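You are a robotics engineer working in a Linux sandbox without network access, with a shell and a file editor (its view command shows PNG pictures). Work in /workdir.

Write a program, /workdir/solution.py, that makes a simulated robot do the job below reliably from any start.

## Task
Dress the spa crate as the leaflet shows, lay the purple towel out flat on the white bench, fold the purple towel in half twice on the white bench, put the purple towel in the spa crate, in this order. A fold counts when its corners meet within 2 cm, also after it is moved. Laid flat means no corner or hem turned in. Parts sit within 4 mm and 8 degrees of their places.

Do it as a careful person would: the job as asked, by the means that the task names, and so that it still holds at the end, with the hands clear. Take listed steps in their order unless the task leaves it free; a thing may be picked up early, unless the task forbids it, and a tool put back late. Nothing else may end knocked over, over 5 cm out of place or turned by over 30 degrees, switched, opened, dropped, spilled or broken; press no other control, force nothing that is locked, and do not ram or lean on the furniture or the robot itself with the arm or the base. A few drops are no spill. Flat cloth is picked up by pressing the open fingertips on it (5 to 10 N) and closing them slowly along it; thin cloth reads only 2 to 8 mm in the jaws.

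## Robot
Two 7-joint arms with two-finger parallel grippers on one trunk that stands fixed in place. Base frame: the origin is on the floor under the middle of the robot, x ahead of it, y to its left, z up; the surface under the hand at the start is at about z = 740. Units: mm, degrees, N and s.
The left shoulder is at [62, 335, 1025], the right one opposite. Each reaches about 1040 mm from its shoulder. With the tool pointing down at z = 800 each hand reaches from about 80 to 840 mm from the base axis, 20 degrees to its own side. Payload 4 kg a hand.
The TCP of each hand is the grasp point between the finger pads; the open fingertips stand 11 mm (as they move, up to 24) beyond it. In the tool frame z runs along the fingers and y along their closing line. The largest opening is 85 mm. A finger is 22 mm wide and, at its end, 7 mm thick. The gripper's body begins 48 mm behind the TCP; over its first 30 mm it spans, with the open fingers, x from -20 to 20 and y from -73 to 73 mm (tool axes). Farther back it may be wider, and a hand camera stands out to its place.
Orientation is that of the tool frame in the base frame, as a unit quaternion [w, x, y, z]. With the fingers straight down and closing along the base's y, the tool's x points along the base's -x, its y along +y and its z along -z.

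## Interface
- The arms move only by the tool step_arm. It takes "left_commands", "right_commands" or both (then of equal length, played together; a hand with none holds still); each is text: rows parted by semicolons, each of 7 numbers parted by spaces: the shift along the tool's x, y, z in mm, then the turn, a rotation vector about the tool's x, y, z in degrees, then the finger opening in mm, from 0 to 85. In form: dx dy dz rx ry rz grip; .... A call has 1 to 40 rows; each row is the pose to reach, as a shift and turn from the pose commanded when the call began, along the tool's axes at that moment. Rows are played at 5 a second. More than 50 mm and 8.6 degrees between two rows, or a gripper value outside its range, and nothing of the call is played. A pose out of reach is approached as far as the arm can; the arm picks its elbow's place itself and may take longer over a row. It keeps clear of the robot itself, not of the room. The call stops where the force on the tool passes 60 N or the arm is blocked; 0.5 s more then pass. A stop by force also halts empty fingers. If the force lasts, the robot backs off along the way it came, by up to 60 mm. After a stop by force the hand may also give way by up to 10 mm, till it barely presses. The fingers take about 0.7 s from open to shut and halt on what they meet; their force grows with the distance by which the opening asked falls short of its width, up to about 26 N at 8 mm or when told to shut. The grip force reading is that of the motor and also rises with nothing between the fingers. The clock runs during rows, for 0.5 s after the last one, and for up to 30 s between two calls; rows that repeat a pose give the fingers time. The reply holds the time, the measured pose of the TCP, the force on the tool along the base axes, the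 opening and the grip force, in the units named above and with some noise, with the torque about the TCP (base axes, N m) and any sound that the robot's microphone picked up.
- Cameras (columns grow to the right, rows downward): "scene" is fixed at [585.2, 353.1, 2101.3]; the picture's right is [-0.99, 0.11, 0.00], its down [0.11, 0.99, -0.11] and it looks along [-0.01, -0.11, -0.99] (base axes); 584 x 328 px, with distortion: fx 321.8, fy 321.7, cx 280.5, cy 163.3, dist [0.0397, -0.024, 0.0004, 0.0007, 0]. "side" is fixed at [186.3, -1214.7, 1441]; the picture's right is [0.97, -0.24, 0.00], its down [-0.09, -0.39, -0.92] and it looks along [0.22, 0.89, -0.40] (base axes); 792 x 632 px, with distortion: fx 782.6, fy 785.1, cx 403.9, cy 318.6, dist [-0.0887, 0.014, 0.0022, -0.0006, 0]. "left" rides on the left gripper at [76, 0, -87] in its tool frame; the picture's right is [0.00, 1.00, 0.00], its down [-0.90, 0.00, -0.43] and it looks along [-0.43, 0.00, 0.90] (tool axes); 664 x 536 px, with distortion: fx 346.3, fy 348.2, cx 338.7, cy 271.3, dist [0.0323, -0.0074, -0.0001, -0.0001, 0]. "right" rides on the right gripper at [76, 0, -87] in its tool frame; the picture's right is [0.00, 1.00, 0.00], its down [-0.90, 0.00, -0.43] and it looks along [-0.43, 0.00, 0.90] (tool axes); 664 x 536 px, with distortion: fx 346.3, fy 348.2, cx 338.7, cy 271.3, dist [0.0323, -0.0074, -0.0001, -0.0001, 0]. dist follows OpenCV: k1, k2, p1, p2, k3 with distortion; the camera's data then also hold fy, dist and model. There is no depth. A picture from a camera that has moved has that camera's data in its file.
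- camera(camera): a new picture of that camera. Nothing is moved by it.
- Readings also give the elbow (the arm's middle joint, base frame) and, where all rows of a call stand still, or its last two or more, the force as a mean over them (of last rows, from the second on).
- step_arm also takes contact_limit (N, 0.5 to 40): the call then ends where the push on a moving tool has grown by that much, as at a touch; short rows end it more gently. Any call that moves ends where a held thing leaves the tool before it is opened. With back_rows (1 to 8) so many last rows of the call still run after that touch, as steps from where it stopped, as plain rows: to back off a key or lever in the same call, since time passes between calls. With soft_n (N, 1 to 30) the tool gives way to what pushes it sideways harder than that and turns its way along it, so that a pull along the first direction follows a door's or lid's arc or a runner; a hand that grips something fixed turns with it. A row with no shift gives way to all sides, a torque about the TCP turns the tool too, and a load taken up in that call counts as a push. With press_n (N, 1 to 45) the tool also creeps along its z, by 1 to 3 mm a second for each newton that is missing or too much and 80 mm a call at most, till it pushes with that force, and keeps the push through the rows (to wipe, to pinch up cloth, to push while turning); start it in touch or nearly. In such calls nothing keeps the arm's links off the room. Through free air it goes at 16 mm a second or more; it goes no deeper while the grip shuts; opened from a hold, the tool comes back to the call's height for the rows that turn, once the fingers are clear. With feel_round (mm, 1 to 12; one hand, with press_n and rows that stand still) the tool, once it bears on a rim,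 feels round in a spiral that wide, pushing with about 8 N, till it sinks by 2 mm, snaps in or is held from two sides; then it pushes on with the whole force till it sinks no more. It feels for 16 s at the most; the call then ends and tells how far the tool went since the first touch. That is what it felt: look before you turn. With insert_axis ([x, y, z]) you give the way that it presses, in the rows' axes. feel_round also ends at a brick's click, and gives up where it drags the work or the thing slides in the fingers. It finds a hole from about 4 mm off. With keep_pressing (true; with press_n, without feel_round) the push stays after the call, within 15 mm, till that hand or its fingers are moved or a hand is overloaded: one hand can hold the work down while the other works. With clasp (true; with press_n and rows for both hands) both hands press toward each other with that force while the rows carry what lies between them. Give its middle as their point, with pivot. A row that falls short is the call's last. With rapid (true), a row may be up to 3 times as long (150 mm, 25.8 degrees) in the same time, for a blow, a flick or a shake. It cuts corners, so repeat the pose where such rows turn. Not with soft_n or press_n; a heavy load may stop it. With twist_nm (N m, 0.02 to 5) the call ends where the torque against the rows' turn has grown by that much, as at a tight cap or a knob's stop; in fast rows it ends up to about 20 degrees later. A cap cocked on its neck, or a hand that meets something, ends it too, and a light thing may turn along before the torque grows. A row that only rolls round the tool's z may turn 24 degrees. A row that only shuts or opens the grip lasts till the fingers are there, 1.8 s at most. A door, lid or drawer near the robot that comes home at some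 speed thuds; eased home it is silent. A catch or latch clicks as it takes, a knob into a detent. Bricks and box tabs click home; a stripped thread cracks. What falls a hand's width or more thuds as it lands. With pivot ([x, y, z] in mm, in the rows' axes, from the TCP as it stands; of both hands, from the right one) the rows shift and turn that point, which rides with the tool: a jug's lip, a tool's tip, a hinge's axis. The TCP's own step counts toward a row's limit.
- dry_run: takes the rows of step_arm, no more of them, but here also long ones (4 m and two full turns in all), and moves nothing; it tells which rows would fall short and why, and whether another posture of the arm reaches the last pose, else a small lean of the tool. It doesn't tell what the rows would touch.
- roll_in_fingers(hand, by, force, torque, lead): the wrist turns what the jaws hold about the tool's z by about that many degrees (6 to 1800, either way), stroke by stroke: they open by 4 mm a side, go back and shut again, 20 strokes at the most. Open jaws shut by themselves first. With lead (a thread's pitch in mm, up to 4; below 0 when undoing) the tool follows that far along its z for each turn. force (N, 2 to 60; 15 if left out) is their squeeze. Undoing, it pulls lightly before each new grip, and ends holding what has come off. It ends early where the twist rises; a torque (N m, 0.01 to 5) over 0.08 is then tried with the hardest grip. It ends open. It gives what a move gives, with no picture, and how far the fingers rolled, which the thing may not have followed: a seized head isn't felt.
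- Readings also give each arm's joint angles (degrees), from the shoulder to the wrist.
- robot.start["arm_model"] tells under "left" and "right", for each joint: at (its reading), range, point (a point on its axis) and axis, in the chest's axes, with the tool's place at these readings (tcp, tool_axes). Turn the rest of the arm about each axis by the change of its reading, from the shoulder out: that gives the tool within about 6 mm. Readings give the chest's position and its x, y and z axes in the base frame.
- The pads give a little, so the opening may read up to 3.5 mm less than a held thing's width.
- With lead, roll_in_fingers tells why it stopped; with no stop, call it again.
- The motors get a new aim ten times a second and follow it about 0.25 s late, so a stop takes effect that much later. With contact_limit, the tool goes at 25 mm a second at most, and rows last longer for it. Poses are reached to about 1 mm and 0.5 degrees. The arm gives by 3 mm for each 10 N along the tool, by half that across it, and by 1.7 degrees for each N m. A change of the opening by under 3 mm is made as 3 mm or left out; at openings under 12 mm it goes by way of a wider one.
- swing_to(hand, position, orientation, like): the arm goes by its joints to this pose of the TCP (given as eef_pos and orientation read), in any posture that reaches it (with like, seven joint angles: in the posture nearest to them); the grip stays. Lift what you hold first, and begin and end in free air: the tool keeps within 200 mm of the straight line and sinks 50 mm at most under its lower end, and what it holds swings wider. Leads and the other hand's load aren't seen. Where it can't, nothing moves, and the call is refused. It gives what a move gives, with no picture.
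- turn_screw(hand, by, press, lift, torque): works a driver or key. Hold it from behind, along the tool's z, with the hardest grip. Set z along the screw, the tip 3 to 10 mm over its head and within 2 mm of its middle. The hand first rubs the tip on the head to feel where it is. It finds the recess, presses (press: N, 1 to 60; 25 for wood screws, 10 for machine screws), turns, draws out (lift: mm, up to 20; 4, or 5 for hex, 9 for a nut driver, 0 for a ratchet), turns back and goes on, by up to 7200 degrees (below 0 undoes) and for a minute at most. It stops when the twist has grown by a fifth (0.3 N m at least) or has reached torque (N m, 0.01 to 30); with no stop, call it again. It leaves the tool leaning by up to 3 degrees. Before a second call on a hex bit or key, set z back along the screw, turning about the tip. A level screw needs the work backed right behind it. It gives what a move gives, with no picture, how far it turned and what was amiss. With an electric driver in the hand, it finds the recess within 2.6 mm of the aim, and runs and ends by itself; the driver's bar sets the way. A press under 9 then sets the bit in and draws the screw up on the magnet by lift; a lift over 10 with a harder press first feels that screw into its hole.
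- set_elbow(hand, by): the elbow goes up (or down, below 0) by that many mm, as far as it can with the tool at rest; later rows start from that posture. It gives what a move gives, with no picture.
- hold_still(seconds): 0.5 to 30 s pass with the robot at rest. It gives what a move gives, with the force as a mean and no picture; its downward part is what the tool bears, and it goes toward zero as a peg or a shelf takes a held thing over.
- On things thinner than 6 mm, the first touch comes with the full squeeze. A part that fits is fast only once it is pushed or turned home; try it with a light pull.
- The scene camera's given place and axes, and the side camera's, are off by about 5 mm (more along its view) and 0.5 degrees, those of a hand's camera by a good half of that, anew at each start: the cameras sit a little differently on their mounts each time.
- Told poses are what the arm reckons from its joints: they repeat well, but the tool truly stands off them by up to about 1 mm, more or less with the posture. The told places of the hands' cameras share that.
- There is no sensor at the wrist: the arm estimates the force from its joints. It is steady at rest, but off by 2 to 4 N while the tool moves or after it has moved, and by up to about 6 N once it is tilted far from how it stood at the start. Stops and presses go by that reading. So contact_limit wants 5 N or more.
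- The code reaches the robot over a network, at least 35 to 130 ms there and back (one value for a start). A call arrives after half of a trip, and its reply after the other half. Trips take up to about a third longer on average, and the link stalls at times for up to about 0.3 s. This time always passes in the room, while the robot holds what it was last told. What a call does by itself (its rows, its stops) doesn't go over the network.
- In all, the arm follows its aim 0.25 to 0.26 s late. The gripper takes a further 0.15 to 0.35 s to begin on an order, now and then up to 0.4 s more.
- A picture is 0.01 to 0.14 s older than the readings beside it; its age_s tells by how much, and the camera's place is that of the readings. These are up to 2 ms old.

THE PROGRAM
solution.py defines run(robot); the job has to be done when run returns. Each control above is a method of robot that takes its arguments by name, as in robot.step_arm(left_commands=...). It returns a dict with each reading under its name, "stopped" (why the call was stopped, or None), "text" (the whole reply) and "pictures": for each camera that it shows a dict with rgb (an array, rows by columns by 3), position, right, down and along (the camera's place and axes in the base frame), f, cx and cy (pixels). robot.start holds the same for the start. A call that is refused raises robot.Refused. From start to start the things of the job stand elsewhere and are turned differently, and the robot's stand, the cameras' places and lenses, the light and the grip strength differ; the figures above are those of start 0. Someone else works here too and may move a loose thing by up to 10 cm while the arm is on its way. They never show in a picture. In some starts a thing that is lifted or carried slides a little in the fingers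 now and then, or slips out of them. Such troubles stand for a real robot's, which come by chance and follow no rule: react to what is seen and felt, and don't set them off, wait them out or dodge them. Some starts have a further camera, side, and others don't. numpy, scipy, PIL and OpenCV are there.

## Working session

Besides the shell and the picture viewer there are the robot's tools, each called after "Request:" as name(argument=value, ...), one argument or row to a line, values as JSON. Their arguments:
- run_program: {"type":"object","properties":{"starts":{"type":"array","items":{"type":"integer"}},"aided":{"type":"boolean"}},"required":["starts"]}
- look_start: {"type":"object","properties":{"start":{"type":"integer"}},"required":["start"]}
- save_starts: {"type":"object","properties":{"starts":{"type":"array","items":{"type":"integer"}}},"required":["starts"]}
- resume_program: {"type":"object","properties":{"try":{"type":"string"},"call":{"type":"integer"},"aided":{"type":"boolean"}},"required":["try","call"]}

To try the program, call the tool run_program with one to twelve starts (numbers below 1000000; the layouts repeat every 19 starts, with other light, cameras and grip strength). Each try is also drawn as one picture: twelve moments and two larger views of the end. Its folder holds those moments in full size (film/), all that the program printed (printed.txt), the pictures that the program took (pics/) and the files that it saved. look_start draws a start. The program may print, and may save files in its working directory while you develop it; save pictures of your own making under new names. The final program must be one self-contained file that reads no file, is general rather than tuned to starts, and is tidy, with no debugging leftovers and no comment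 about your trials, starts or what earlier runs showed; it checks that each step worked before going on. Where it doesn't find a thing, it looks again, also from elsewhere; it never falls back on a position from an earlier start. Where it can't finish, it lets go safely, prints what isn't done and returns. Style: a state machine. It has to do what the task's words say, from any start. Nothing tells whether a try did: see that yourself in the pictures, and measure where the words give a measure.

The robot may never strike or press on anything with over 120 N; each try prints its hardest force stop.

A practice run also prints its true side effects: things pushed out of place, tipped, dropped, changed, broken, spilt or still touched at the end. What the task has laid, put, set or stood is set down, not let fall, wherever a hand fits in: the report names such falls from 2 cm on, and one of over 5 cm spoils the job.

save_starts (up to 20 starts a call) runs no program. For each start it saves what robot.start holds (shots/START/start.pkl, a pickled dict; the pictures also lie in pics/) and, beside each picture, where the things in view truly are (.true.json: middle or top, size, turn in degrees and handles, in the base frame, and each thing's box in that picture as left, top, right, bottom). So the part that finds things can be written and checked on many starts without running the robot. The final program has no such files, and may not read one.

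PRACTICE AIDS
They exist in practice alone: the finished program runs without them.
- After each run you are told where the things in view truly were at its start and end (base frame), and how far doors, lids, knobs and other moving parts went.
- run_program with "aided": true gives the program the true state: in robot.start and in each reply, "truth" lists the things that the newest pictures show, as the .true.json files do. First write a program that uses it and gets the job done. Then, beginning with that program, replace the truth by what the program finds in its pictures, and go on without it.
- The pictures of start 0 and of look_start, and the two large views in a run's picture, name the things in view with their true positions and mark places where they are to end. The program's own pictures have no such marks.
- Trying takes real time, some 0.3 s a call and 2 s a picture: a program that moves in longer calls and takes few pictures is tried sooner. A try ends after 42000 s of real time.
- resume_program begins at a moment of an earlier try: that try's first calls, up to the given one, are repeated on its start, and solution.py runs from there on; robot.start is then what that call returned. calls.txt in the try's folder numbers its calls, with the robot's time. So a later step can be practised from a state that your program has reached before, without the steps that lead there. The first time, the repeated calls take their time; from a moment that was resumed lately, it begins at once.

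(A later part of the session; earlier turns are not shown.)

```bash
cd /workdir && wc src/*.py && cat src/h_fold.py
```

```text
   175    759   6223 src/a_base.py
   181   1184   9129 src/b_view.py
    93    656   5045 src/c_crate.py
   226   1523  12080 src/d_parts.py
   249   1606  12667 src/e_plan.py
   345   2370  18138 src/e_towel.py
   157    936   8432 src/f_rig.py
   342   1807  17334 src/g_dress.py
   448   2775  23683 src/h_fold.py
   160   1337   9456 src/x_dbg.py
     4     73    512 src/x_ids.py
    10     38    314 src/y_run.py
  2390  15064 123013 total


# ---------------------------------------------------------------- the job: the towel

HANG = np.array([520.0, 385.0, 1375.0])
CATCH = np.array([550.0, 400.0, 910.0])
CATCH_AXES = tool_axes(88, 72)
TUNE = dict(rest3=16, bite3=64, inset3=40, z3=10, lean3=-15, tip3=15)


class Lost(Exception):
    """The towel is not where it was seen, or not in the fingers."""


class TowelHands(Lookout):
    """Seeing, taking, carrying and laying down cloth."""

    def obstacles(self):
        return [*SURROUNDINGS, *self.scene.things()]

    def see_towel(self):
        """Looks from two sides, or more, until the whole outline shows."""
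        views = []
        for _ in range(6):
            place = at(np.clip(self.towel_place[:2], (380, -50), (700, 600)), BENCH_Z)
            views = views[-2:] + [self.view("left", place, 520, 12, views[-2:], grip=85)]
            outline = Outline(views)
            if outline.area and outline.whole and len(views) > 1:
                self.outline, self.towel_place = outline, outline.middle
                return outline
            if not outline.area:
                self.park(*HANDS)
                outline, views = Outline([self.rig.look("scene")]), []
            self.towel_place = 0.6 * outline.middle + 0.4 * outline.unseen if outline.area else at((450, 500), BENCH_Z)
        raise GiveUp("the towel doesn't show")

    def pinch(self, pinches, least=1.5):
        """Presses the open fingers on the cloth and sweeps the outer finger up to the inner one."""
        rig, rows = self.rig, {}
        for hand, pinch in pinches.items():
            there = rig.travel({hand: pinch.tool(pinch.opening).moved(80 * UP)}, CLEAR_Z + 35, self.scene.solids(), pinch.opening)
            if not there or self.outline.mismatch(rig.look(hand), pinch.spot) > 0.2:
                raise Lost
            rows[hand] = [(pinch.tool(pinch.opening).moved(z * UP), pinch.opening) for z in (55, 37, 23, 13, 6, 1, -1, -1)]
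        rig.play(rows)
        for hand, pinch in pinches.items():
            start, shut = rig.pose(hand) @ pinch.tool(pinch.opening).inv(), 4 + 0.6 * pinch.rest
            widths = np.linspace(pinch.opening, shut + 8, int(pinch.opening - shut - 8) // 6 + 1)[1:]
            steps = [(width, width) for width in widths] + [(shut + more, 0) for more in (4, 1, 0, 0)]
            rows[hand] = [(start @ pinch.tool(width), grip) for width, grip in steps]
        rig.play(rows)
        self.check_hold(*pinches, least=least)
        rig.together({hand: [rig.pose(hand).moved(28 * UP)] for hand in pinches}, 14)

    def check_hold(self, *hands, least=0.8):
        if min(map(self.rig.opening, hands)) < least:
            raise Lost

    def carry(self, paths, step=25.0):
        """Carries cloth along {hand: [(point, the camera's side, swing), ...]}."""
        rig, poses = self.rig, {hand: [] for hand in paths}
        for hand, path in paths.items():
            pose = rig.pose(hand)
            for point, side, swing in path:
                pose = carry_pose(rig.arms[hand], self.obstacles(), point, side, swing, 45 * (point[2] < BENCH_Z + 35), pose)[0]
                poses[hand].append(pose)
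        for _ in range(3):
            stopped = rig.together(poses, step)
            self.check_hold(*paths)
            if not stopped:
                return
            if "left the tool" not in stopped:
                break
            first = np.argmin(sum(norm(Pose.stack(poses[hand]).p - rig.pose(hand).p) for hand in poses))
            poses = {hand: poses[hand][first:] for hand in poses}
        raise Lost

    def held_point(self, hand):
        return self.rig.pose(hand).apply(tip_reach(0) * UP)

    def release(self, ways, opening, tip=0.0):
        """One finger stays put on the cloth while the other opens along the hand's way and lets the edge down; then both rise."""
        rig, rows = self.rig, {}
        for hand, way in ways.items():
            here, now = rig.pose(hand), rig.opening(hand)
            rear, wide = -np.sign(here.R[:, 1] @ way), max(opening, now + 20)
            pin, widths = here.apply((0, rear * now / 2, tip_reach(now))), np.arange(max(13, now + 4), wide + 5, 5).clip(0, 85)
            rows[hand] = []
            for width in [widths[0], *widths, widths[-1], widths[-1]]:
                axes = from_rotvec(np.cross(way, UP) * tip * (width - now) / (wide - now)) @ here.R
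                rows[hand].append((Pose(pin - axes @ (0, rear * width / 2, tip_reach(width)), axes), width))
        rig.play(rows)
        rig.play({hand: [(track[-1][0].moved(z * UP), track[-1][1]) for z in (4, 10, 20, 35, 55, 80, 110)] for hand, track in rows.items()})

    def drop_hold(self, hand):
        self.release({hand: unit(at(self.rig.pose(hand).R[:, 1], 0))}, self.rig.opening(hand) + 30, 12)

    def lay(self, frame, span, depth, flanks):
        """Trails the cloth that hangs between the hands out on the bench, and lets go."""
        trail = frame.R[:, 0]

        def paths(stations, swing):
            return {hand: [(frame.apply((back, side * span / 2, height)), frame.yaw + flanks[hand], swing * trail)
                           for back, height in stations] for hand, side in zip(HANDS, (1, -1))}

        stations = lay_path(depth)
        self.carry(paths(stations[:1] + (0, 25), 10), 35)
        self.rig.note(self.rig.robot.hold_still(seconds=1.0))
        self.carry(paths(stations, 10))
        self.release({hand: -trail for hand in HANDS}, BITE + 13, 12)
        self.towel_place = frame.apply((depth / 2, 0, 0))

    def lay_down(self):
        """Lays down what the hands still hold of the towel, and lifts them clear."""
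        rig = self.rig
        shut = [hand for hand in HANDS if rig.grip[hand] == 0]
        holding = [hand for hand in shut if rig.opening(hand) > 0.8]
        high = any(self.held_point(hand)[2] > BENCH_Z + 40 for hand in holding)
        for hand in HANDS:
            if hand in shut and not (high and hand == holding[0]):
                self.drop_hold(hand)
            if high and hand != holding[0]:
                self.park(hand)
        if high:
            hand = holding[0]
            point, side = self.held_point(hand), bearing(rig.pose(hand).R[:, 1]) + 90
            for point in (at(point, max(point[2], 1000)), at((520, 470), 1000), at((330, 440), BENCH_Z + 15)):
                rig.move(hand, carry_pose(rig.arms[hand], self.obstacles(), point, side)[0], step=30)
            self.drop_hold(hand)
            self.towel_place = at((450, 460), BENCH_Z)


class Folder(TowelHands):
    """The states that spread the towel, fold it and put it in the crate."""

    folds, laid_areas, meetings, stowed = 0, (), (), None

    def let_down(self):
        self.lay_down()
        return self.study

    def study(self):
        """Chooses the next step from the towel's outline."""
        self.count("handling the towel", 40)
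        outline = self.see_towel()
        if self.scene.crate_holds(outline.middle):
            return self.check_stowed
        if self.folds and outline.is_folded(self.folds) and not self.meetings:
            return self.fold_across if self.folds == 1 else self.stow
        self.folds = 0
        if outline.is_flat():
            return self.fold_lengthwise
        self.pair, doubt = outline.long_edge()
        stuck = len(self.laid_areas) > 1 and outline.area < min(self.laid_areas[-2] + 4000, 0.9 * LONG * SHORT)
        return self.spread if doubt < 3 and outline.area > 0.42 * LONG * SHORT and not stuck else self.hang

    def hang(self):
        """Takes the tip that stands out the most and holds the towel up by it."""
        rig, outline, options = self.rig, self.outline, []
        for tip in outline.tips:
            pinch = plan_pinch(rig.arms["left"], self.obstacles(), tip.place + 44 * tip.inward, -tip.inward, 52, turns=(0, 25, -25))
            spot = tuple(np.round(tip.place[:2] / 40))
            options.append((pinch.merit + norm(tip.place - outline.middle) - 0.5 * max(tip.angle - 95, 0) - 40 * self.tries[spot], spot, pinch))
        _, spot, pinch = max(options, key=lambda option: option[0])
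        self.tries[spot] += 1
        self.pinch({"left": pinch})
        rig.shift("left", 45 * UP, step=20)
        return self.hold_up

    def hold_up(self):
        self.check_hold("left")
        self.rig.travel({"left": finger_pose(HANG, tool_axes(10, 35))}, 0, self.scene.solids(), step=35)
        self.check_hold("left")
        return self.catch

    def catch(self):
        """The lowest point of the hanging towel is a corner: the right hand takes it."""
        rig, solids, low, offsets = self.rig, self.scene.solids(), CATCH + 20 * UP, [105, -70]
        ahead, beside = unit(at(CATCH_AXES[:, 2], 0)), CATCH_AXES[:, 1]
        for _ in range(4):
            views, held = [], self.held_point("left")
            for offset in offsets:
                rig.travel({"right": Pose(low - 185 * ahead + offset * beside + 85 * UP, CATCH_AXES)}, 0, solids, 85)
                views.append(rig.look("right"))
            self.check_hold("left")
            seen, offsets = lowest_point(views, held), offsets[::-1]
            if seen is None:
                low = at(held, 930 + 90 * (low[2] < 980))
                continue
            low, tool = seen, Pose(seen + 28 * UP, CATCH_AXES).backed(-6)
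            path = [tool.backed(110).moved(-20 * UP), tool.backed(20).moved(-15 * UP), tool]
            top = at(held + CATCH - low, min(held[2] + CATCH[2] - low[2], HANG[2]))
            if comfort(rig.arms["right"], Pose.stack(path), 85, solids).min() < -10 and norm(top - held) > 25:
                self.carry({"left": [(top, 10, 0 * UP)]}, 10)
                low = low + top - held
            else:
                rig.move("right", *path, step=20, rest=1)
                rig.set_grip("right", 16, rows=6)
                rig.set_grip("right", 0)
                if rig.opening("right") > 1.5:
                    return self.lay_out
                rig.set_grip("right", 85)
                rig.move("right", path[0], step=20)
            rig.note(rig.robot.hold_still(seconds=4.0))
        raise Lost

    def lay_out(self):
        """Lays the towel down between the two points that the hands have taken."""
        rig = self.rig
        span, depth = norm(self.held_point("left") - self.held_point("right")) - 5, LONG * SHORT / DIAGONAL
        frame = plan_lay(rig.arms, self.scene, np.array([(-25, -span / 2 - 20), (depth, -100), (depth, 100), (-25, span / 2 + 20)]))
        self.lay(frame, span, depth, {"left": 0, "right": 90})
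        self.laid_areas, self.tries["taking a hem"] = (), 0
        return self.study

    def spread(self):
        """Takes the two ends of a long hem and lays the towel out from it."""
        rig, tips = self.rig, sorted(self.pair, key=lambda tip: -tip.place @ heading(80))
        along, depth = unit(tips[0].place - tips[1].place), SHORT - BITE
        inward = np.cross(UP, along) * np.sign(np.cross(UP, along) @ (self.outline.middle - tips[0].place))
        insets = [np.clip(40 / np.tan(np.radians(min(tip.angle, 89))), 22, 45) for tip in tips]
        span = min(norm(tips[0].place - tips[1].place) + 14, LONG) - sum(insets)
        frame = plan_lay(rig.arms, self.scene, np.array([(-BITE, -LONG / 2), (depth, -LONG / 2), (depth, LONG / 2), (-BITE, LONG / 2)]))
        pinches = {}
        for hand, tip, inset, side in zip(HANDS, tips, insets, (1, -1)):
            hem = tip.arm(-side * along)
            square = np.cross(UP, hem) * np.sign(np.cross(UP, hem) @ tip.inward)
            turned = turn(UP, frame.yaw + 90 - bearing(along)) @ -square
            later = [(frame.apply((back, side * span / 2, height)), turned) for back, height in lay_path(depth)[[0, -1]]]
            pinches[hand] = plan_pinch(rig.arms[hand], self.obstacles(), tip.place + inset * hem + BITE * square, -square, BITE + 11,
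                                       turns=(0, 20, -20), later=later)
        self.tries["taking a hem"] += 1
        if min(pinch.merit for pinch in pinches.values()) < -50 or self.tries["taking a hem"] > 3:
            return self.hang
        self.pinch(pinches)
        del self.tries["taking a hem"]
        flanks = {hand: 90 * np.round(wrap(pinches[hand].side - bearing(along) + 90) / 90) for hand in HANDS}
        if max(tip.flaw for tip in tips) > 1:
            high = int(tips[1].angle < tips[0].angle)
            low = frame.apply((170, (2 * high - 1) * 70, 110))
            points = {HANDS[1 - high]: low, HANDS[high]: low + (1 - 2 * high) * 150 * frame.R[:, 1] + 290 * UP}
            self.carry({hand: [(points[hand], frame.yaw + flanks[hand], 0 * UP)] for hand in HANDS}, 35)
        self.lay(frame, span, depth, flanks)
        self.laid_areas += (self.outline.area,)
        return self.study

    def fold_lengthwise(self):
        """Both hands take the near corners to the far ones. The upper half goes a little to the left, as the next fold shifts it back."""
        rig, (frame, _), tips = self.rig, self.outline.box, self.outline.corners()
        ahead, left = frame.R.T[:2]
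        meetings, pinches, paths = {}, {}, {}
        for hand, side, near, far, shift in zip(HANDS, (1, -1), tips[1::-1], tips[:1:-1], (5, -11)):
            meetings[hand] = Meeting(np.array([ahead, side * left]), far.place, (-1, shift))
            spot = near.place + INSET * near.arm(-side * left) + BITE * near.arm(ahead)
            pinches[hand] = plan_pinch(rig.arms[hand], self.obstacles(), spot, -ahead, BITE + 11, later=[(spot + 205 * ahead, -ahead)])
        self.pinch(pinches)
        self.carry({hand: [(pinch.spot + way * ahead + height * UP, pinch.side, 0 * UP) for way, height in ((22, 40), (100, 90), (145, 74))]
                    for hand, pinch in pinches.items()}, 18)
        for hand, side, flap in zip(HANDS, (1, -1), (29, 42)):
            self.see_under(hand, meetings[hand], CLOTH_Z, 35)
            goal = meetings[hand].under + (8 - side * INSET) * left - flap * ahead
            paths[hand] = [(goal - back * ahead + height * UP, pinches[hand].side, lean * ahead)
                           for back, height, lean in ((12, 38, 10), (0, 17, 16), (0, 6, 16))]
        self.carry(paths, 18)
        self.release({hand: ahead for hand in HANDS}, 44)
        self.folds, self.meetings, self.towel_place = 1, [meetings["right"], meetings["left"]], frame.apply((SHORT / 4, 0, 0))
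        return self.measure_fold

    def see_under(self, hand, meeting, z, within):
        """Sees where the lower corner lies while the upper one is held up; tells whether it showed."""
        seen = Outline([self.rig.look(hand)], z).square_corner(meeting.under, meeting.outs, within)
        meeting.under = meeting.under if seen is None else seen
        return seen is not None

    def see_layers(self, meeting, floor=0):
        """Looks down on corners that meet and notes the top one; gives how far the others stand out from under it, or None."""
        top_z = BENCH_Z + floor + 11 * self.folds
        view = self.view("left", at(meeting.under, top_z), 250, 0)
        seen = layer_corners(view, meeting.under, meeting.outs, top_z, top_z - 6 * self.folds)
        if seen is None:
            return None
        self.outline, meeting.top = Outline([view], top_z - 3), seen[0]
        return meeting.outs @ (seen[1] - seen[0])

    def measure_fold(self):
        """Measures how well the corners of the last fold meet."""
        if not self.meetings:
            return self.study
        meeting = self.meetings[0]
        proud = self.see_layers(meeting)
        if proud is None:
            return self.start_over
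        off = meeting.outs @ (meeting.top - meeting.under)
        if self.folds == 1:
            off = np.where(proud > 3, -proud, off)
            meeting.under = meeting.top - off @ meeting.outs
        else:
            off += np.clip(proud / 2, 0, (5, 3))
        meeting.miss = off - meeting.aim
        if norm(meeting.miss / (6, 8)) > 1 + 0.15 * meeting.tries:
            return self.lay_again if meeting.tries < 4 else self.start_over
        if self.folds == 2 and norm(proud) > 17:
            return self.start_over
        del self.meetings[0]
        return self.measure_fold

    def lay_again(self):
        """Pinches the upper half alone, by its corner, and lays that on the lower corner."""
        rig, meeting, ply = self.rig, self.meetings[0], PLIES[self.folds]
        meeting.tries += 1
        out, goal = meeting.outs[0], meeting.top
        spot = meeting.top - np.array(ply.hold) @ meeting.outs + (ply.pinch + meeting.higher) * UP
        pinch = plan_pinch(rig.arms["left"], self.obstacles(), spot, out, ply.hold[0] + 11, ply.rest)
        self.pinch({"left": pinch}, least=0)
        reads = rig.opening("left")
        if ply.reads[0] < reads < ply.reads[1]:
            before = meeting.under
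            self.carry({"left": [(spot - 12 * self.folds * out + 38 * UP, pinch.side, 0 * UP)]}, 18)
            self.see_under("left", meeting, BENCH_Z + ply.base - 2, 20)
            goal = meeting.top - meeting.miss @ meeting.outs + meeting.under - before
        else:
            meeting.higher += 1.5 if reads > ply.reads[0] else -1.5
        if reads > 1.5:
            goal = goal - np.array(ply.lands) @ meeting.outs + ply.lay * UP
            self.carry({"left": [(goal - back * out + height * UP, pinch.side, lean * out)
                                 for back, height, lean in ((8, 28, 7), (0, 11, 12), (0, 0, 12))]}, 18)
        self.release({"left": out}, ply.hold[0] + 9)
        return self.measure_fold

    def start_over(self):
        self.count("folding the towel", 8)
        self.folds = 0
        self.see_towel()
        return self.hang

    def fold_across(self):
        """The left hand takes the strip's near end, draws the strip toward the crate as it lifts, and lays it on the far end."""
        arm, (ahead, left) = self.rig.arms["left"], self.outline.box[0].R.T[:2]
        meeting = Meeting(np.array([left, ahead]), self.outline.corner((1, 1)) - 110 * left, (-2, 0))
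        spot = self.outline.corner((1, -1)) - 55 * ahead + 52 * left
        pinch = plan_pinch(arm, self.obstacles(), spot, -left, 65, 7, later=[(spot + 200 * left + 25 * UP, -left)])
        self.pinch({"left": pinch}, least=5)
        self.carry({"left": [(spot + way * left + height * UP, pinch.side, 0 * UP) for way, height in ((0, 175), (120, 150))]}, 20)
        if not self.see_under("left", meeting, CLOTH_Z + 6, 70):
            raise Lost
        meeting.under = meeting.under - 6 * left
        goal = meeting.under - 52 * ahead - 53 * left
        self.carry({"left": [(goal - back * left + height * UP, pinch.side, lean * left)
                             for back, height, lean in ((100, 125, 0), (20, 60, 8), (0, 29, 14), (0, 15, 14))]}, 15)
        self.release({"left": left}, 65)
        self.folds, self.meetings, self.towel_place = 2, [meeting], goal - 60 * left
        return self.measure_fold

    def stow(self):
        """Takes the folded towel where its corners meet, and trails it into the crate."""
        rig, arm, (frame, size) = self.rig, self.rig.arms["left"], self.outline.box
        tail, inset = TUNE["bite3"], TUNE["inset3"]
        hold = Pose(frame.inv().apply(self.outline.corner((1, 1))) - (inset, tail, 0), turn(UP, 90))
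        start, depth = frame @ hold, hold.p[1] + size[1] / 2
        self.watch_crate("left")
        solids, options = self.obstacles(), []
        for yaw, across in product((0, 180), (20, 30, 40)):
            place = Pose((across, 3, FLOOR), turn(UP, yaw)) @ hold
            goal = self.scene.crate @ place
            later = [(goal.apply(point), goal.R[:, 0]) for point in ((0, 0, 15), (-depth, 0, 330))]
            pinch = plan_pinch(arm, solids, start.p, start.R[:, 0], tail + 13, TUNE["rest3"], later=later)
            options.append((pinch.merit - 0.4 * abs(across - 30) - 0.05 * yaw, pinch, place))
        _, pinch, place = max(options, key=lambda option: option[0])
        self.pinch({"left": pinch}, least=11)
        self.carry({"left": [(start.apply((70 - depth, 0, depth + more)), pinch.side, 0 * UP) for more in (0, 160)]}, 20)
        for _ in range(3):
            goal = self.scene.crate @ place
            side = pinch.side + wrap(goal.yaw - start.yaw)
            over = carry_pose(arm, solids, goal.apply((12 - depth, 0, depth + 155)), side)[0]
            self.towel_place = goal.p
            rig.travel({"left": over}, 0, solids, step=25)
            self.check_hold("left")
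            view = rig.look("left")
            if not (self.crate_has_moved(view) and self.follow_crate(view)):
                break
        stations = (depth - 12, depth + 50), (depth - 12, depth + 5), (depth - 50, depth - 25), (50, 60), (6, 28), (0, TUNE["z3"])
        self.carry({"left": [(goal.apply((-back, 0, height)), side, TUNE["lean3"] * (back < 51) * goal.R[:, 0]) for back, height in stations]}, 15)
        self.release({"left": goal.R[:, 0]}, tail - 12, TUNE["tip3"])
        self.towel_place = self.scene.crate.p
        self.stowed = Meeting(goal.R.T[:2] * [[1], [-1]], goal.apply((tail - 8, -inset, 0)))
        return self.study

    def check_stowed(self):
        """Sees that the towel lies within the crate's walls, still folded."""
        self.watch_crate("left")
        outline = self.outline
        if self.stowed and self.folds == 2 and outline.is_folded(2) and self.scene.crate_holds(outline.rim):
            proud = self.see_layers(self.stowed, FLOOR)
            if proud is not None and norm(proud) < 18:
                return self.check_job
        self.outline, self.stowed = outline, None
        return self.fetch

    def fetch(self):
        """Takes the towel out of the crate again by its middle."""
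        self.count("putting the towel in the crate", 4)
        outline, self.folds = self.outline, 0
        spot = at(outline.grid.xy.reshape(-1, 2)[outline.depth.argmax()], BENCH_Z + FLOOR + 8)
        pinch = plan_pinch(self.rig.arms["left"], self.obstacles(), spot, outline.box[0].R[:, 1], 50, turns=(0, 90, 180, -90))
        self.pinch({"left": pinch})
        self.carry({"left": [(spot + height * UP, pinch.side, 0 * UP) for height in (250, 350)]}, 20)
        return self.let_down


# ---------------------------------------------------------------- the job as a whole

class Job(Dresser, Folder):
    """Runs the states, one after the other, from the survey to the last check."""

    def turn_to_towel(self):
        if self.scene.towel:
            self.towel_place, self.scene.towel = self.scene.towel.pose.p, None
        return self.study

    def check_job(self):
        """Sees that the parts have stayed in their places while the towel was handled."""
        views = []
        for part in PARTS:
            if not self.confirm(part, "left", views):
                self.count("keeping the crate dressed", 2)
                return self.choose_part
        self.park(*HANDS)
        return None

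    def let_all_go(self):
        """Sets down whatever the hands hold, and takes them away."""
        if self.loaded:
            self.put_back()
        else:
            self.lay_down()
        self.park(*HANDS)

    def undone(self):
        steps = ["placing the " + part.name for part in PARTS if part not in self.scene.seated]
        return steps + ["laying the towel flat and folding it", "the second fold"][self.folds:] + ["putting the towel in the crate"] * (not self.stowed)

    def run(self):
        state = self.survey
        while state:
            try:
                state = state()
            except Lost:
                state = self.let_down
```

```bash
cd /workdir && cat src/g_dress.py
```

```text
# ---------------------------------------------------------------- the job: looking round

class GiveUp(Exception):
    """A step has failed too often."""


class Lookout:
    """Keeps the scene up to date with the hands' cameras."""

    def __init__(self, robot):
        self.rig, self.scene, self.tries = Rig(robot), Scene(), Counter()

    def count(self, what, limit):
        self.tries[what] += 1
        if self.tries[what] > limit:
            raise GiveUp("%s failed %d times" % (what, limit))

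    def park(self, *hands):
        goals = {hand: PARKS[hand] for hand in hands if not self.rig.is_at(hand, PARKS[hand])}
        if goals:
            self.rig.travel(goals, 1000, self.scene.solids())

    def go(self, hand, goal, height=CLEAR_Z + 35, **options):
        """Takes one hand to a pose, with the other out of its way."""
        self.park(*set(HANDS) - {hand})
        return self.rig.travel({hand: goal}, height, self.scene.solids(), **options)

    def view(self, hand, target, distance, slant, unlike=(), rolled=False, grip=85):
        goal = plan_view(self.rig.arms[hand], self.scene, target, distance, slant, self.rig.pose(hand),
                         [] if rolled else [view.pose.p for view in unlike], [view.tool for view in unlike] * rolled)
        self.go(hand, goal, grip=grip)
        return self.rig.look(hand)

    def barred(self, view):
        """The pixels where no part is to be sought: off the bench, on the leaflet's drawings, on the crate's label."""
        barred = view.hidden | ~view.cover(box_corners((198, -400, BENCH_Z), (978, 780, BENCH_Z + 70)))
        barred |= view.cover(self.scene.leaflet.apply(on_leaflet([(-215, 15), (215, 15), (215, 300), (-215, 300)])))
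        return barred

    def covers(self, view, held=()):
        """The pixels where the crate may be hidden."""
        solids = [solid for part in PARTS if self.scene.place_of(part) for solid in part_solids(part, self.scene.place_of(part))]
        towel = ndimage.binary_dilation(ndimage.binary_opening(view.mask("purple"), iterations=2), iterations=6)
        return np.any([view.hidden, towel] + [view.cover(solid.corners(), 2) for solid in [*solids, *held]], axis=0)

    def find_crate(self, views):
        crate, score = locate(views, CRATE_MARKS, np.arange(0.0, 360, 4))
        if score > 1.4:
            self.scene.crate = crate
        return score > 1.4

    def follow_crate(self, view, held=()):
        """Fits the crate to a view, where it stood or else wherever it now shows; tells whether it fits."""
        known = self.scene.crate
        for anew in (False, True):
            if not anew or self.find_crate([view, self.rig.look("scene")]):
                crate, _, agreed, shown = fit_crate([view], self.scene.crate, covers=[self.covers(view, held)])
                if agreed > max(45, 0.7 * shown):
                    self.scene.crate = crate
                    return True
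        self.scene.crate = known
        return False

    def crate_has_moved(self, view, held=()):
        crate, _, agreed, shown = fit_crate([view], self.scene.crate, covers=[self.covers(view, held)])
        return shown > 70 and (agreed < 0.4 * shown or agreed > 0.75 * shown and norm(crate.p - self.scene.crate.p) > 7)

    def watch_crate(self, hand, held=lambda: (), grip=85):
        """Looks at the whole crate until its edges fit; gives that view."""
        views = []
        for _ in range(5):
            views.append(self.view(hand, self.scene.crate.p, 370, 10, views[-2:], rolled=True, grip=grip))
            if self.follow_crate(views[-1], held()):
                return views[-1]
        raise GiveUp("the crate's edges don't show")

    def calibrate(self, hand):
        """Finds how the hand's camera sits on its mount, from three views of the crate with the wrist rolled."""
        views = []
        for _ in range(8):
            views = views[-2:] + [self.view(hand, self.scene.crate.p, 400, 16, views[-2:], rolled=True)]
            self.find_crate(views[-1:])
            crate, mount, agreed, shown = fit_crate(views, self.scene.crate, calibrate=True)
            if len(views) == 3 and agreed > max(200, 0.75 * shown):
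                self.scene.crate, self.rig.mount[hand] = crate, mount
                for view in views:
                    view.pose = view.told @ mount
                return views
        raise GiveUp("the crate's edges don't show")

    def find_parts(self, views):
        """Notes the loose parts that the views show, and gives those that two of them agree on."""
        barred, sure = [self.barred(view) for view in views], []
        for part in (part for part in PARTS if part not in self.scene.seated):
            patches = [patch for patch in map(Patch.find, views, [part] * len(views), barred) if patch]
            patches.sort(key=lambda patch: -patch.area * (1.2 - patch.cut.mean()))
            patches = [patch for patch in patches if norm(patch.place - patches[0].place) < 90][:3]
            if len(patches) > 1 or patches and part not in self.scene.loose:
                pose, fits = pose_part(part, patches)
                if len(patches) > 1 and fits:
                    sure.append(part)
                if part in sure or part not in self.scene.loose:
                    self.scene.loose[part] = pose
        return sure

    def find_fixtures(self, views):
        """Notes the leaflet, the board and the towel's heap, to keep clear of them."""
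        scene, grid = self.scene, Grid((200, -400), (980, 780), 5.0)
        scene.leaflet = locate(views, LEAFLET_MARKS, np.arange(-135.0, -44, 3))[0]
        scene.board = locate(views, BOARD_MARKS, np.arange(-180.0, 0, 3))[0]
        heap = np.sum([grid.draw(view, view.mask("purple"), BENCH_Z + 20) for view in views], 0) > 0.6
        if heap.any():
            middle, size, angle = cv2.minAreaRect(grid.xy[largest(heap)].astype(np.float32))
            scene.towel = Solid(Pose(at(middle, BENCH_Z), turn(UP, angle)), (size[0] / 2, size[1] / 2, 25))


# ---------------------------------------------------------------- the job: dressing the crate

class Dresser(Lookout):
    """The states that dress the crate. Each state gives the next."""

    loaded = False

    def survey(self):
        rig = self.rig
        rig.play({hand: rig.track(hand, [rig.pose(hand).at_height(max(rig.pose(hand).p[2], 1100))], 85) for hand in HANDS})
        self.park(*HANDS)
        for hand in HANDS:
            rig.swing(hand, PARKS[hand])
        views = [rig.look(camera) for camera in ("scene", *HANDS)]
        self.find_fixtures(views)
        while not self.find_crate(views):
            self.count("finding the crate", 3)
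            views.append(self.view("right", at((550, 100), BENCH_Z), 550, 20, views[3:]))
        views += self.calibrate("left")
        near = self.calibrate("right")
        for _ in range(2):
            near.append(self.view("right", at((560, -150), BENCH_Z), 520, 36, near[3:]))
        self.find_fixtures(views[:1] + views[-3:] + near)
        self.find_parts(near)
        return self.choose_part

    def choose_part(self):
        self.part = next((part for part in PARTS if part not in self.scene.seated), None)
        return self.inspect if self.part else self.turn_to_towel

    def search(self):
        """Looks the bench over, piece by piece, for a part that is not where it was."""
        self.count("finding the " + self.part.name, 6)
        last = self.scene.loose.pop(self.part, self.rig.pose("right")).p
        places = lattice((400, 720), (-200, 120, 440), BENCH_Z)
        for place in [at(np.clip(last[:2], (350, -280), (800, 600)), BENCH_Z), *places[np.argsort(norm(places - last))]]:
            hand, views = "left" if place[1] > 250 else "right", []
            for _ in range(2):
                views.append(self.view(hand, place, 480, 34, views))
            self.find_parts(views)
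            if self.part in self.scene.loose:
                return self.inspect
        raise GiveUp("the %s is nowhere to be seen" % self.part.name)

    def inspect(self):
        """Looks at the part from two sides, or more."""
        if self.part not in self.scene.loose:
            return self.search
        views = []
        for _ in range(4):
            place = self.scene.loose[self.part].p
            views.append(self.view("left" if place[1] > 250 else "right", place, 310, 38, views[-3:]))
            if len(views) > 1 and self.part in self.find_parts(views[-3:]):
                return self.plan
        return self.search

    def plan(self):
        """Chooses a grasp that leads to the seat, or else to a better place; failing both, moves a neighbour away."""
        scene, part = self.scene, self.part
        self.count("placing the " + part.name, 10)
        given = (self.rig.arms, scene, part, scene.loose[part])
        wanted = part is next(other for other in PARTS if other not in scene.seated)
        if part is BOW:
            wanted &= min(solid.distance(scene.loose[part].p) for solid in scene.things(part)) > 40
        self.transfer = plan_seating(*given) if wanted else None
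        if not self.transfer or self.transfer.merit < 150:
            staging = plan_staging(*given)
            if not self.transfer or staging and staging.merit > self.transfer.merit + 15 * self.tries["placing the " + part.name]:
                self.transfer = staging
        if self.transfer:
            return self.take
        others = [other for other in scene.loose if other is not part and norm(scene.loose[other].p - scene.loose[part].p) < 130]
        self.part = min(others, key=lambda other: norm(scene.loose[other].p - scene.loose[part].p)
                        + 50 * self.tries["placing the " + other.name], default=part)
        return self.inspect

    def take(self):
        rig, part, transfer, hand = self.rig, self.part, self.transfer, self.transfer.hand
        pose = self.scene.loose[part]
        if not self.go(hand, (pose @ transfer.grasp).at_height(CLEAR_Z + 35), grip=85):
            return self.inspect
        seen = follow_part(part, rig.look(hand), pose, (3, 3, 0.7, 1, 1, 2))
        if not seen or norm(seen.p - pose.p) > 6:
            return self.inspect
        self.taken_from = tool = pose @ transfer.grasp
        top = max(solid.corners()[:, 2].max() for solid in part_solids(part, pose))
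        rig.move(hand, tool.at_height(min(top + 32, CLEAR_Z + 35)), grip=transfer.take_opening, step=30, rest=1)
        if rig.move(hand, tool, step=5, contact_limit=8) and rig.pose(hand).p[2] > tool.p[2] + 5:
            rig.move(hand, rig.pose(hand).at_height(CLEAR_Z + 35), step=25)
            return self.inspect
        self.in_hand = rig.pose(hand).inv() @ pose
        self.in_hand = self.in_hand.moved(-self.in_hand.p * [0, 1, 0])
        rig.set_grip(hand, 56 if part is BOW else transfer.width - 12, rows=4)
        if part is BOW:
            rig.set_grip(hand, 0)
        self.carry_z = CLEAR_Z + norm(self.in_hand.apply(box_corners(-part.half, part.half))).max()
        self.dropped, self.loaded = False, True
        if self.holds():
            rig.move(hand, rig.pose(hand).moved(20 * UP), rig.pose(hand).at_height(self.carry_z), step=20)
        if not self.holds():
            return self.recover
        del self.scene.loose[part]
        return self.bring_to_seat if transfer.to_seat else self.set_down

    def holds(self):
        width = self.transfer.width
        least = 30 if self.part is BOW else width - 6
        self.dropped |= "left the tool" in self.rig.reading["text"] or not least < self.rig.opening(self.transfer.hand) < width + 5
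        return not self.dropped

    def let_go(self, opening):
        rig, hand = self.rig, self.transfer.hand
        rig.set_grip(hand, opening, rows=3)
        self.loaded = False
        rig.move(hand, rig.pose(hand), rig.pose(hand).moved(25 * UP), step=10)
        rig.move(hand, rig.pose(hand).at_height(max(rig.pose(hand).p[2], CLEAR_Z + 40)), step=30)

    def recover(self):
        """The part is not in the fingers: it is sought under the hand first."""
        tool = self.rig.pose(self.transfer.hand)
        self.let_go(min(85, self.rig.opening(self.transfer.hand) + 16))
        self.scene.loose[self.part] = Pose(at(tool.p, BENCH_Z + 25))
        return self.search

    def lower(self, tool):
        """Sets the part down at a tool pose and lets go."""
        rig, hand = self.rig, self.transfer.hand
        self.go(hand, tool.at_height(self.carry_z), self.carry_z, step=35)
        if self.holds():
            rig.move(hand, tool.moved(30 * UP), step=25, rest=1)
        if self.holds():
            rig.move(hand, tool, step=4, contact_limit=6)
        if not self.holds():
            return self.recover
        self.scene.loose[self.part] = rig.pose(hand) @ self.in_hand
        self.let_go(self.transfer.leave_opening)
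        return self.choose_part

    def set_down(self):
        return self.lower(self.transfer.goal @ self.in_hand.inv())

    def put_back(self):
        hand = self.transfer.hand
        self.rig.move(hand, self.rig.pose(hand).at_height(self.carry_z), step=20)
        return self.lower(self.taken_from)

    def seat_tool(self):
        return self.scene.crate @ self.transfer.goal @ self.in_hand.inv()

    def held_solids(self):
        return part_solids(self.part, self.rig.pose(self.transfer.hand) @ self.in_hand)

    def see_bow_in_hand(self, view):
        """The soft bow creeps along the fingers as they squeeze it: notes where it now sits."""
        squeeze = min(1.0, (view.opening + 0.5) / 79)
        seen = follow_part(BOW, view, view.tool @ self.in_hand, (0.05, 0.5, 2, 0.05, 0.05, 0.5), view.tool.R, squeeze)
        if seen:
            self.in_hand = Pose((view.tool.inv() @ seen).p * [1, 0, 1], self.in_hand.R)

    def bring_to_seat(self):
        """Looks at the crate with the part in hand, and goes over the seat."""
        rig, hand = self.rig, self.transfer.hand
        for _ in range(2):
            self.watch_crate(hand, self.held_solids, None)
            there = self.holds() and self.go(hand, self.seat_tool().at_height(self.carry_z), self.carry_z, step=35)
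            if not self.holds():
                return self.recover
            if there and not self.crate_has_moved(rig.look(hand), self.held_solids()):
                break
        return self.seat if there else self.put_back

    def seat(self):
        """Lowers the part into its pocket, or the bow's clip onto the wall, trying to either side if it is held up."""
        rig, hand, bow = self.rig, self.transfer.hand, self.part is BOW
        mouth = 13 if bow else INSERT_TOP - POCKET_FLOOR
        if bow:
            offsets = np.outer((0, 1, -1, 2, -2, 3, -3), 1.5 * self.scene.crate.R[:, 1])
        else:
            ways = heading(bearing(rig.pose(hand).R[:, 1]) + np.array([0, 90, 270, 0, 180, 90, 270]))
            offsets = np.array([0, 2.3, 2.3, 2.5, 2.5, 4.6, 4.6])[:, None] * ways
        rig.move(hand, self.seat_tool().at_height(self.carry_z), step=10)
        if rig.move(hand, self.seat_tool().moved((mouth + 10) * UP), step=5, contact_limit=10):
            return self.put_back if self.holds() else self.recover
        if bow:
            self.see_bow_in_hand(rig.look(hand))
        for offset in offsets:
            tool = self.seat_tool().moved(offset)
            rig.move(hand, tool.moved((mouth + 6) * UP), step=5, rest=1)
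            rig.move(hand, tool.moved(-4 * UP), step=2.5, contact_limit=14 if bow else 7)
            if not self.holds():
                return self.recover
            short = rig.pose(hand).p[2] - tool.p[2]
            if bow and short < 6.5 and "snap" not in rig.reading["text"]:
                rig.shift(hand, -12 * UP, step=2.5, contact_limit=35)
            if short < 4 or bow and "snap" in rig.reading["text"]:
                self.scene.seated[self.part] = self.transfer.goal
                self.let_go(self.transfer.leave_opening)
                return self.check_part
            rig.move(hand, rig.pose(hand).at_height(tool.p[2] + mouth + 6), step=5)
        return self.put_back

    def sits(self, part, views):
        """Whether the views show the part in its place."""
        pose = self.scene.place_of(part)
        patches = [patch for patch in (Patch.near(view, part, pose) for view in views) if patch]
        if part is BOW and patches:
            seen, cost = fit_patches(part, patches, pose, (3, 2, 3, 4, 4, 3))
            miss = pose.inv() @ seen
            return cost < 60 and norm(miss.p / (6, 8, 9)) < 1 and norm(rotvec(miss.R)) < 14
        return bool(patches) and all(patch.lies_on(part, pose) for patch in patches)

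    def confirm(self, part, hand, views):
        """Adds views until they show the part in its place; if three more don't, it counts as loose again."""
        for more in range(4):
            if more:
                views.append(self.view(hand, self.scene.place_of(part).p, 280, 35, views[-2:]))
            if len(views) > 1 and self.sits(part, views[-2:]):
                return True
        self.scene.loose[part] = self.scene.crate @ self.scene.seated.pop(part)
        return False

    def check_part(self):
        self.confirm(self.part, self.transfer.hand, [self.watch_crate(self.transfer.hand)])
        return self.choose_part
```

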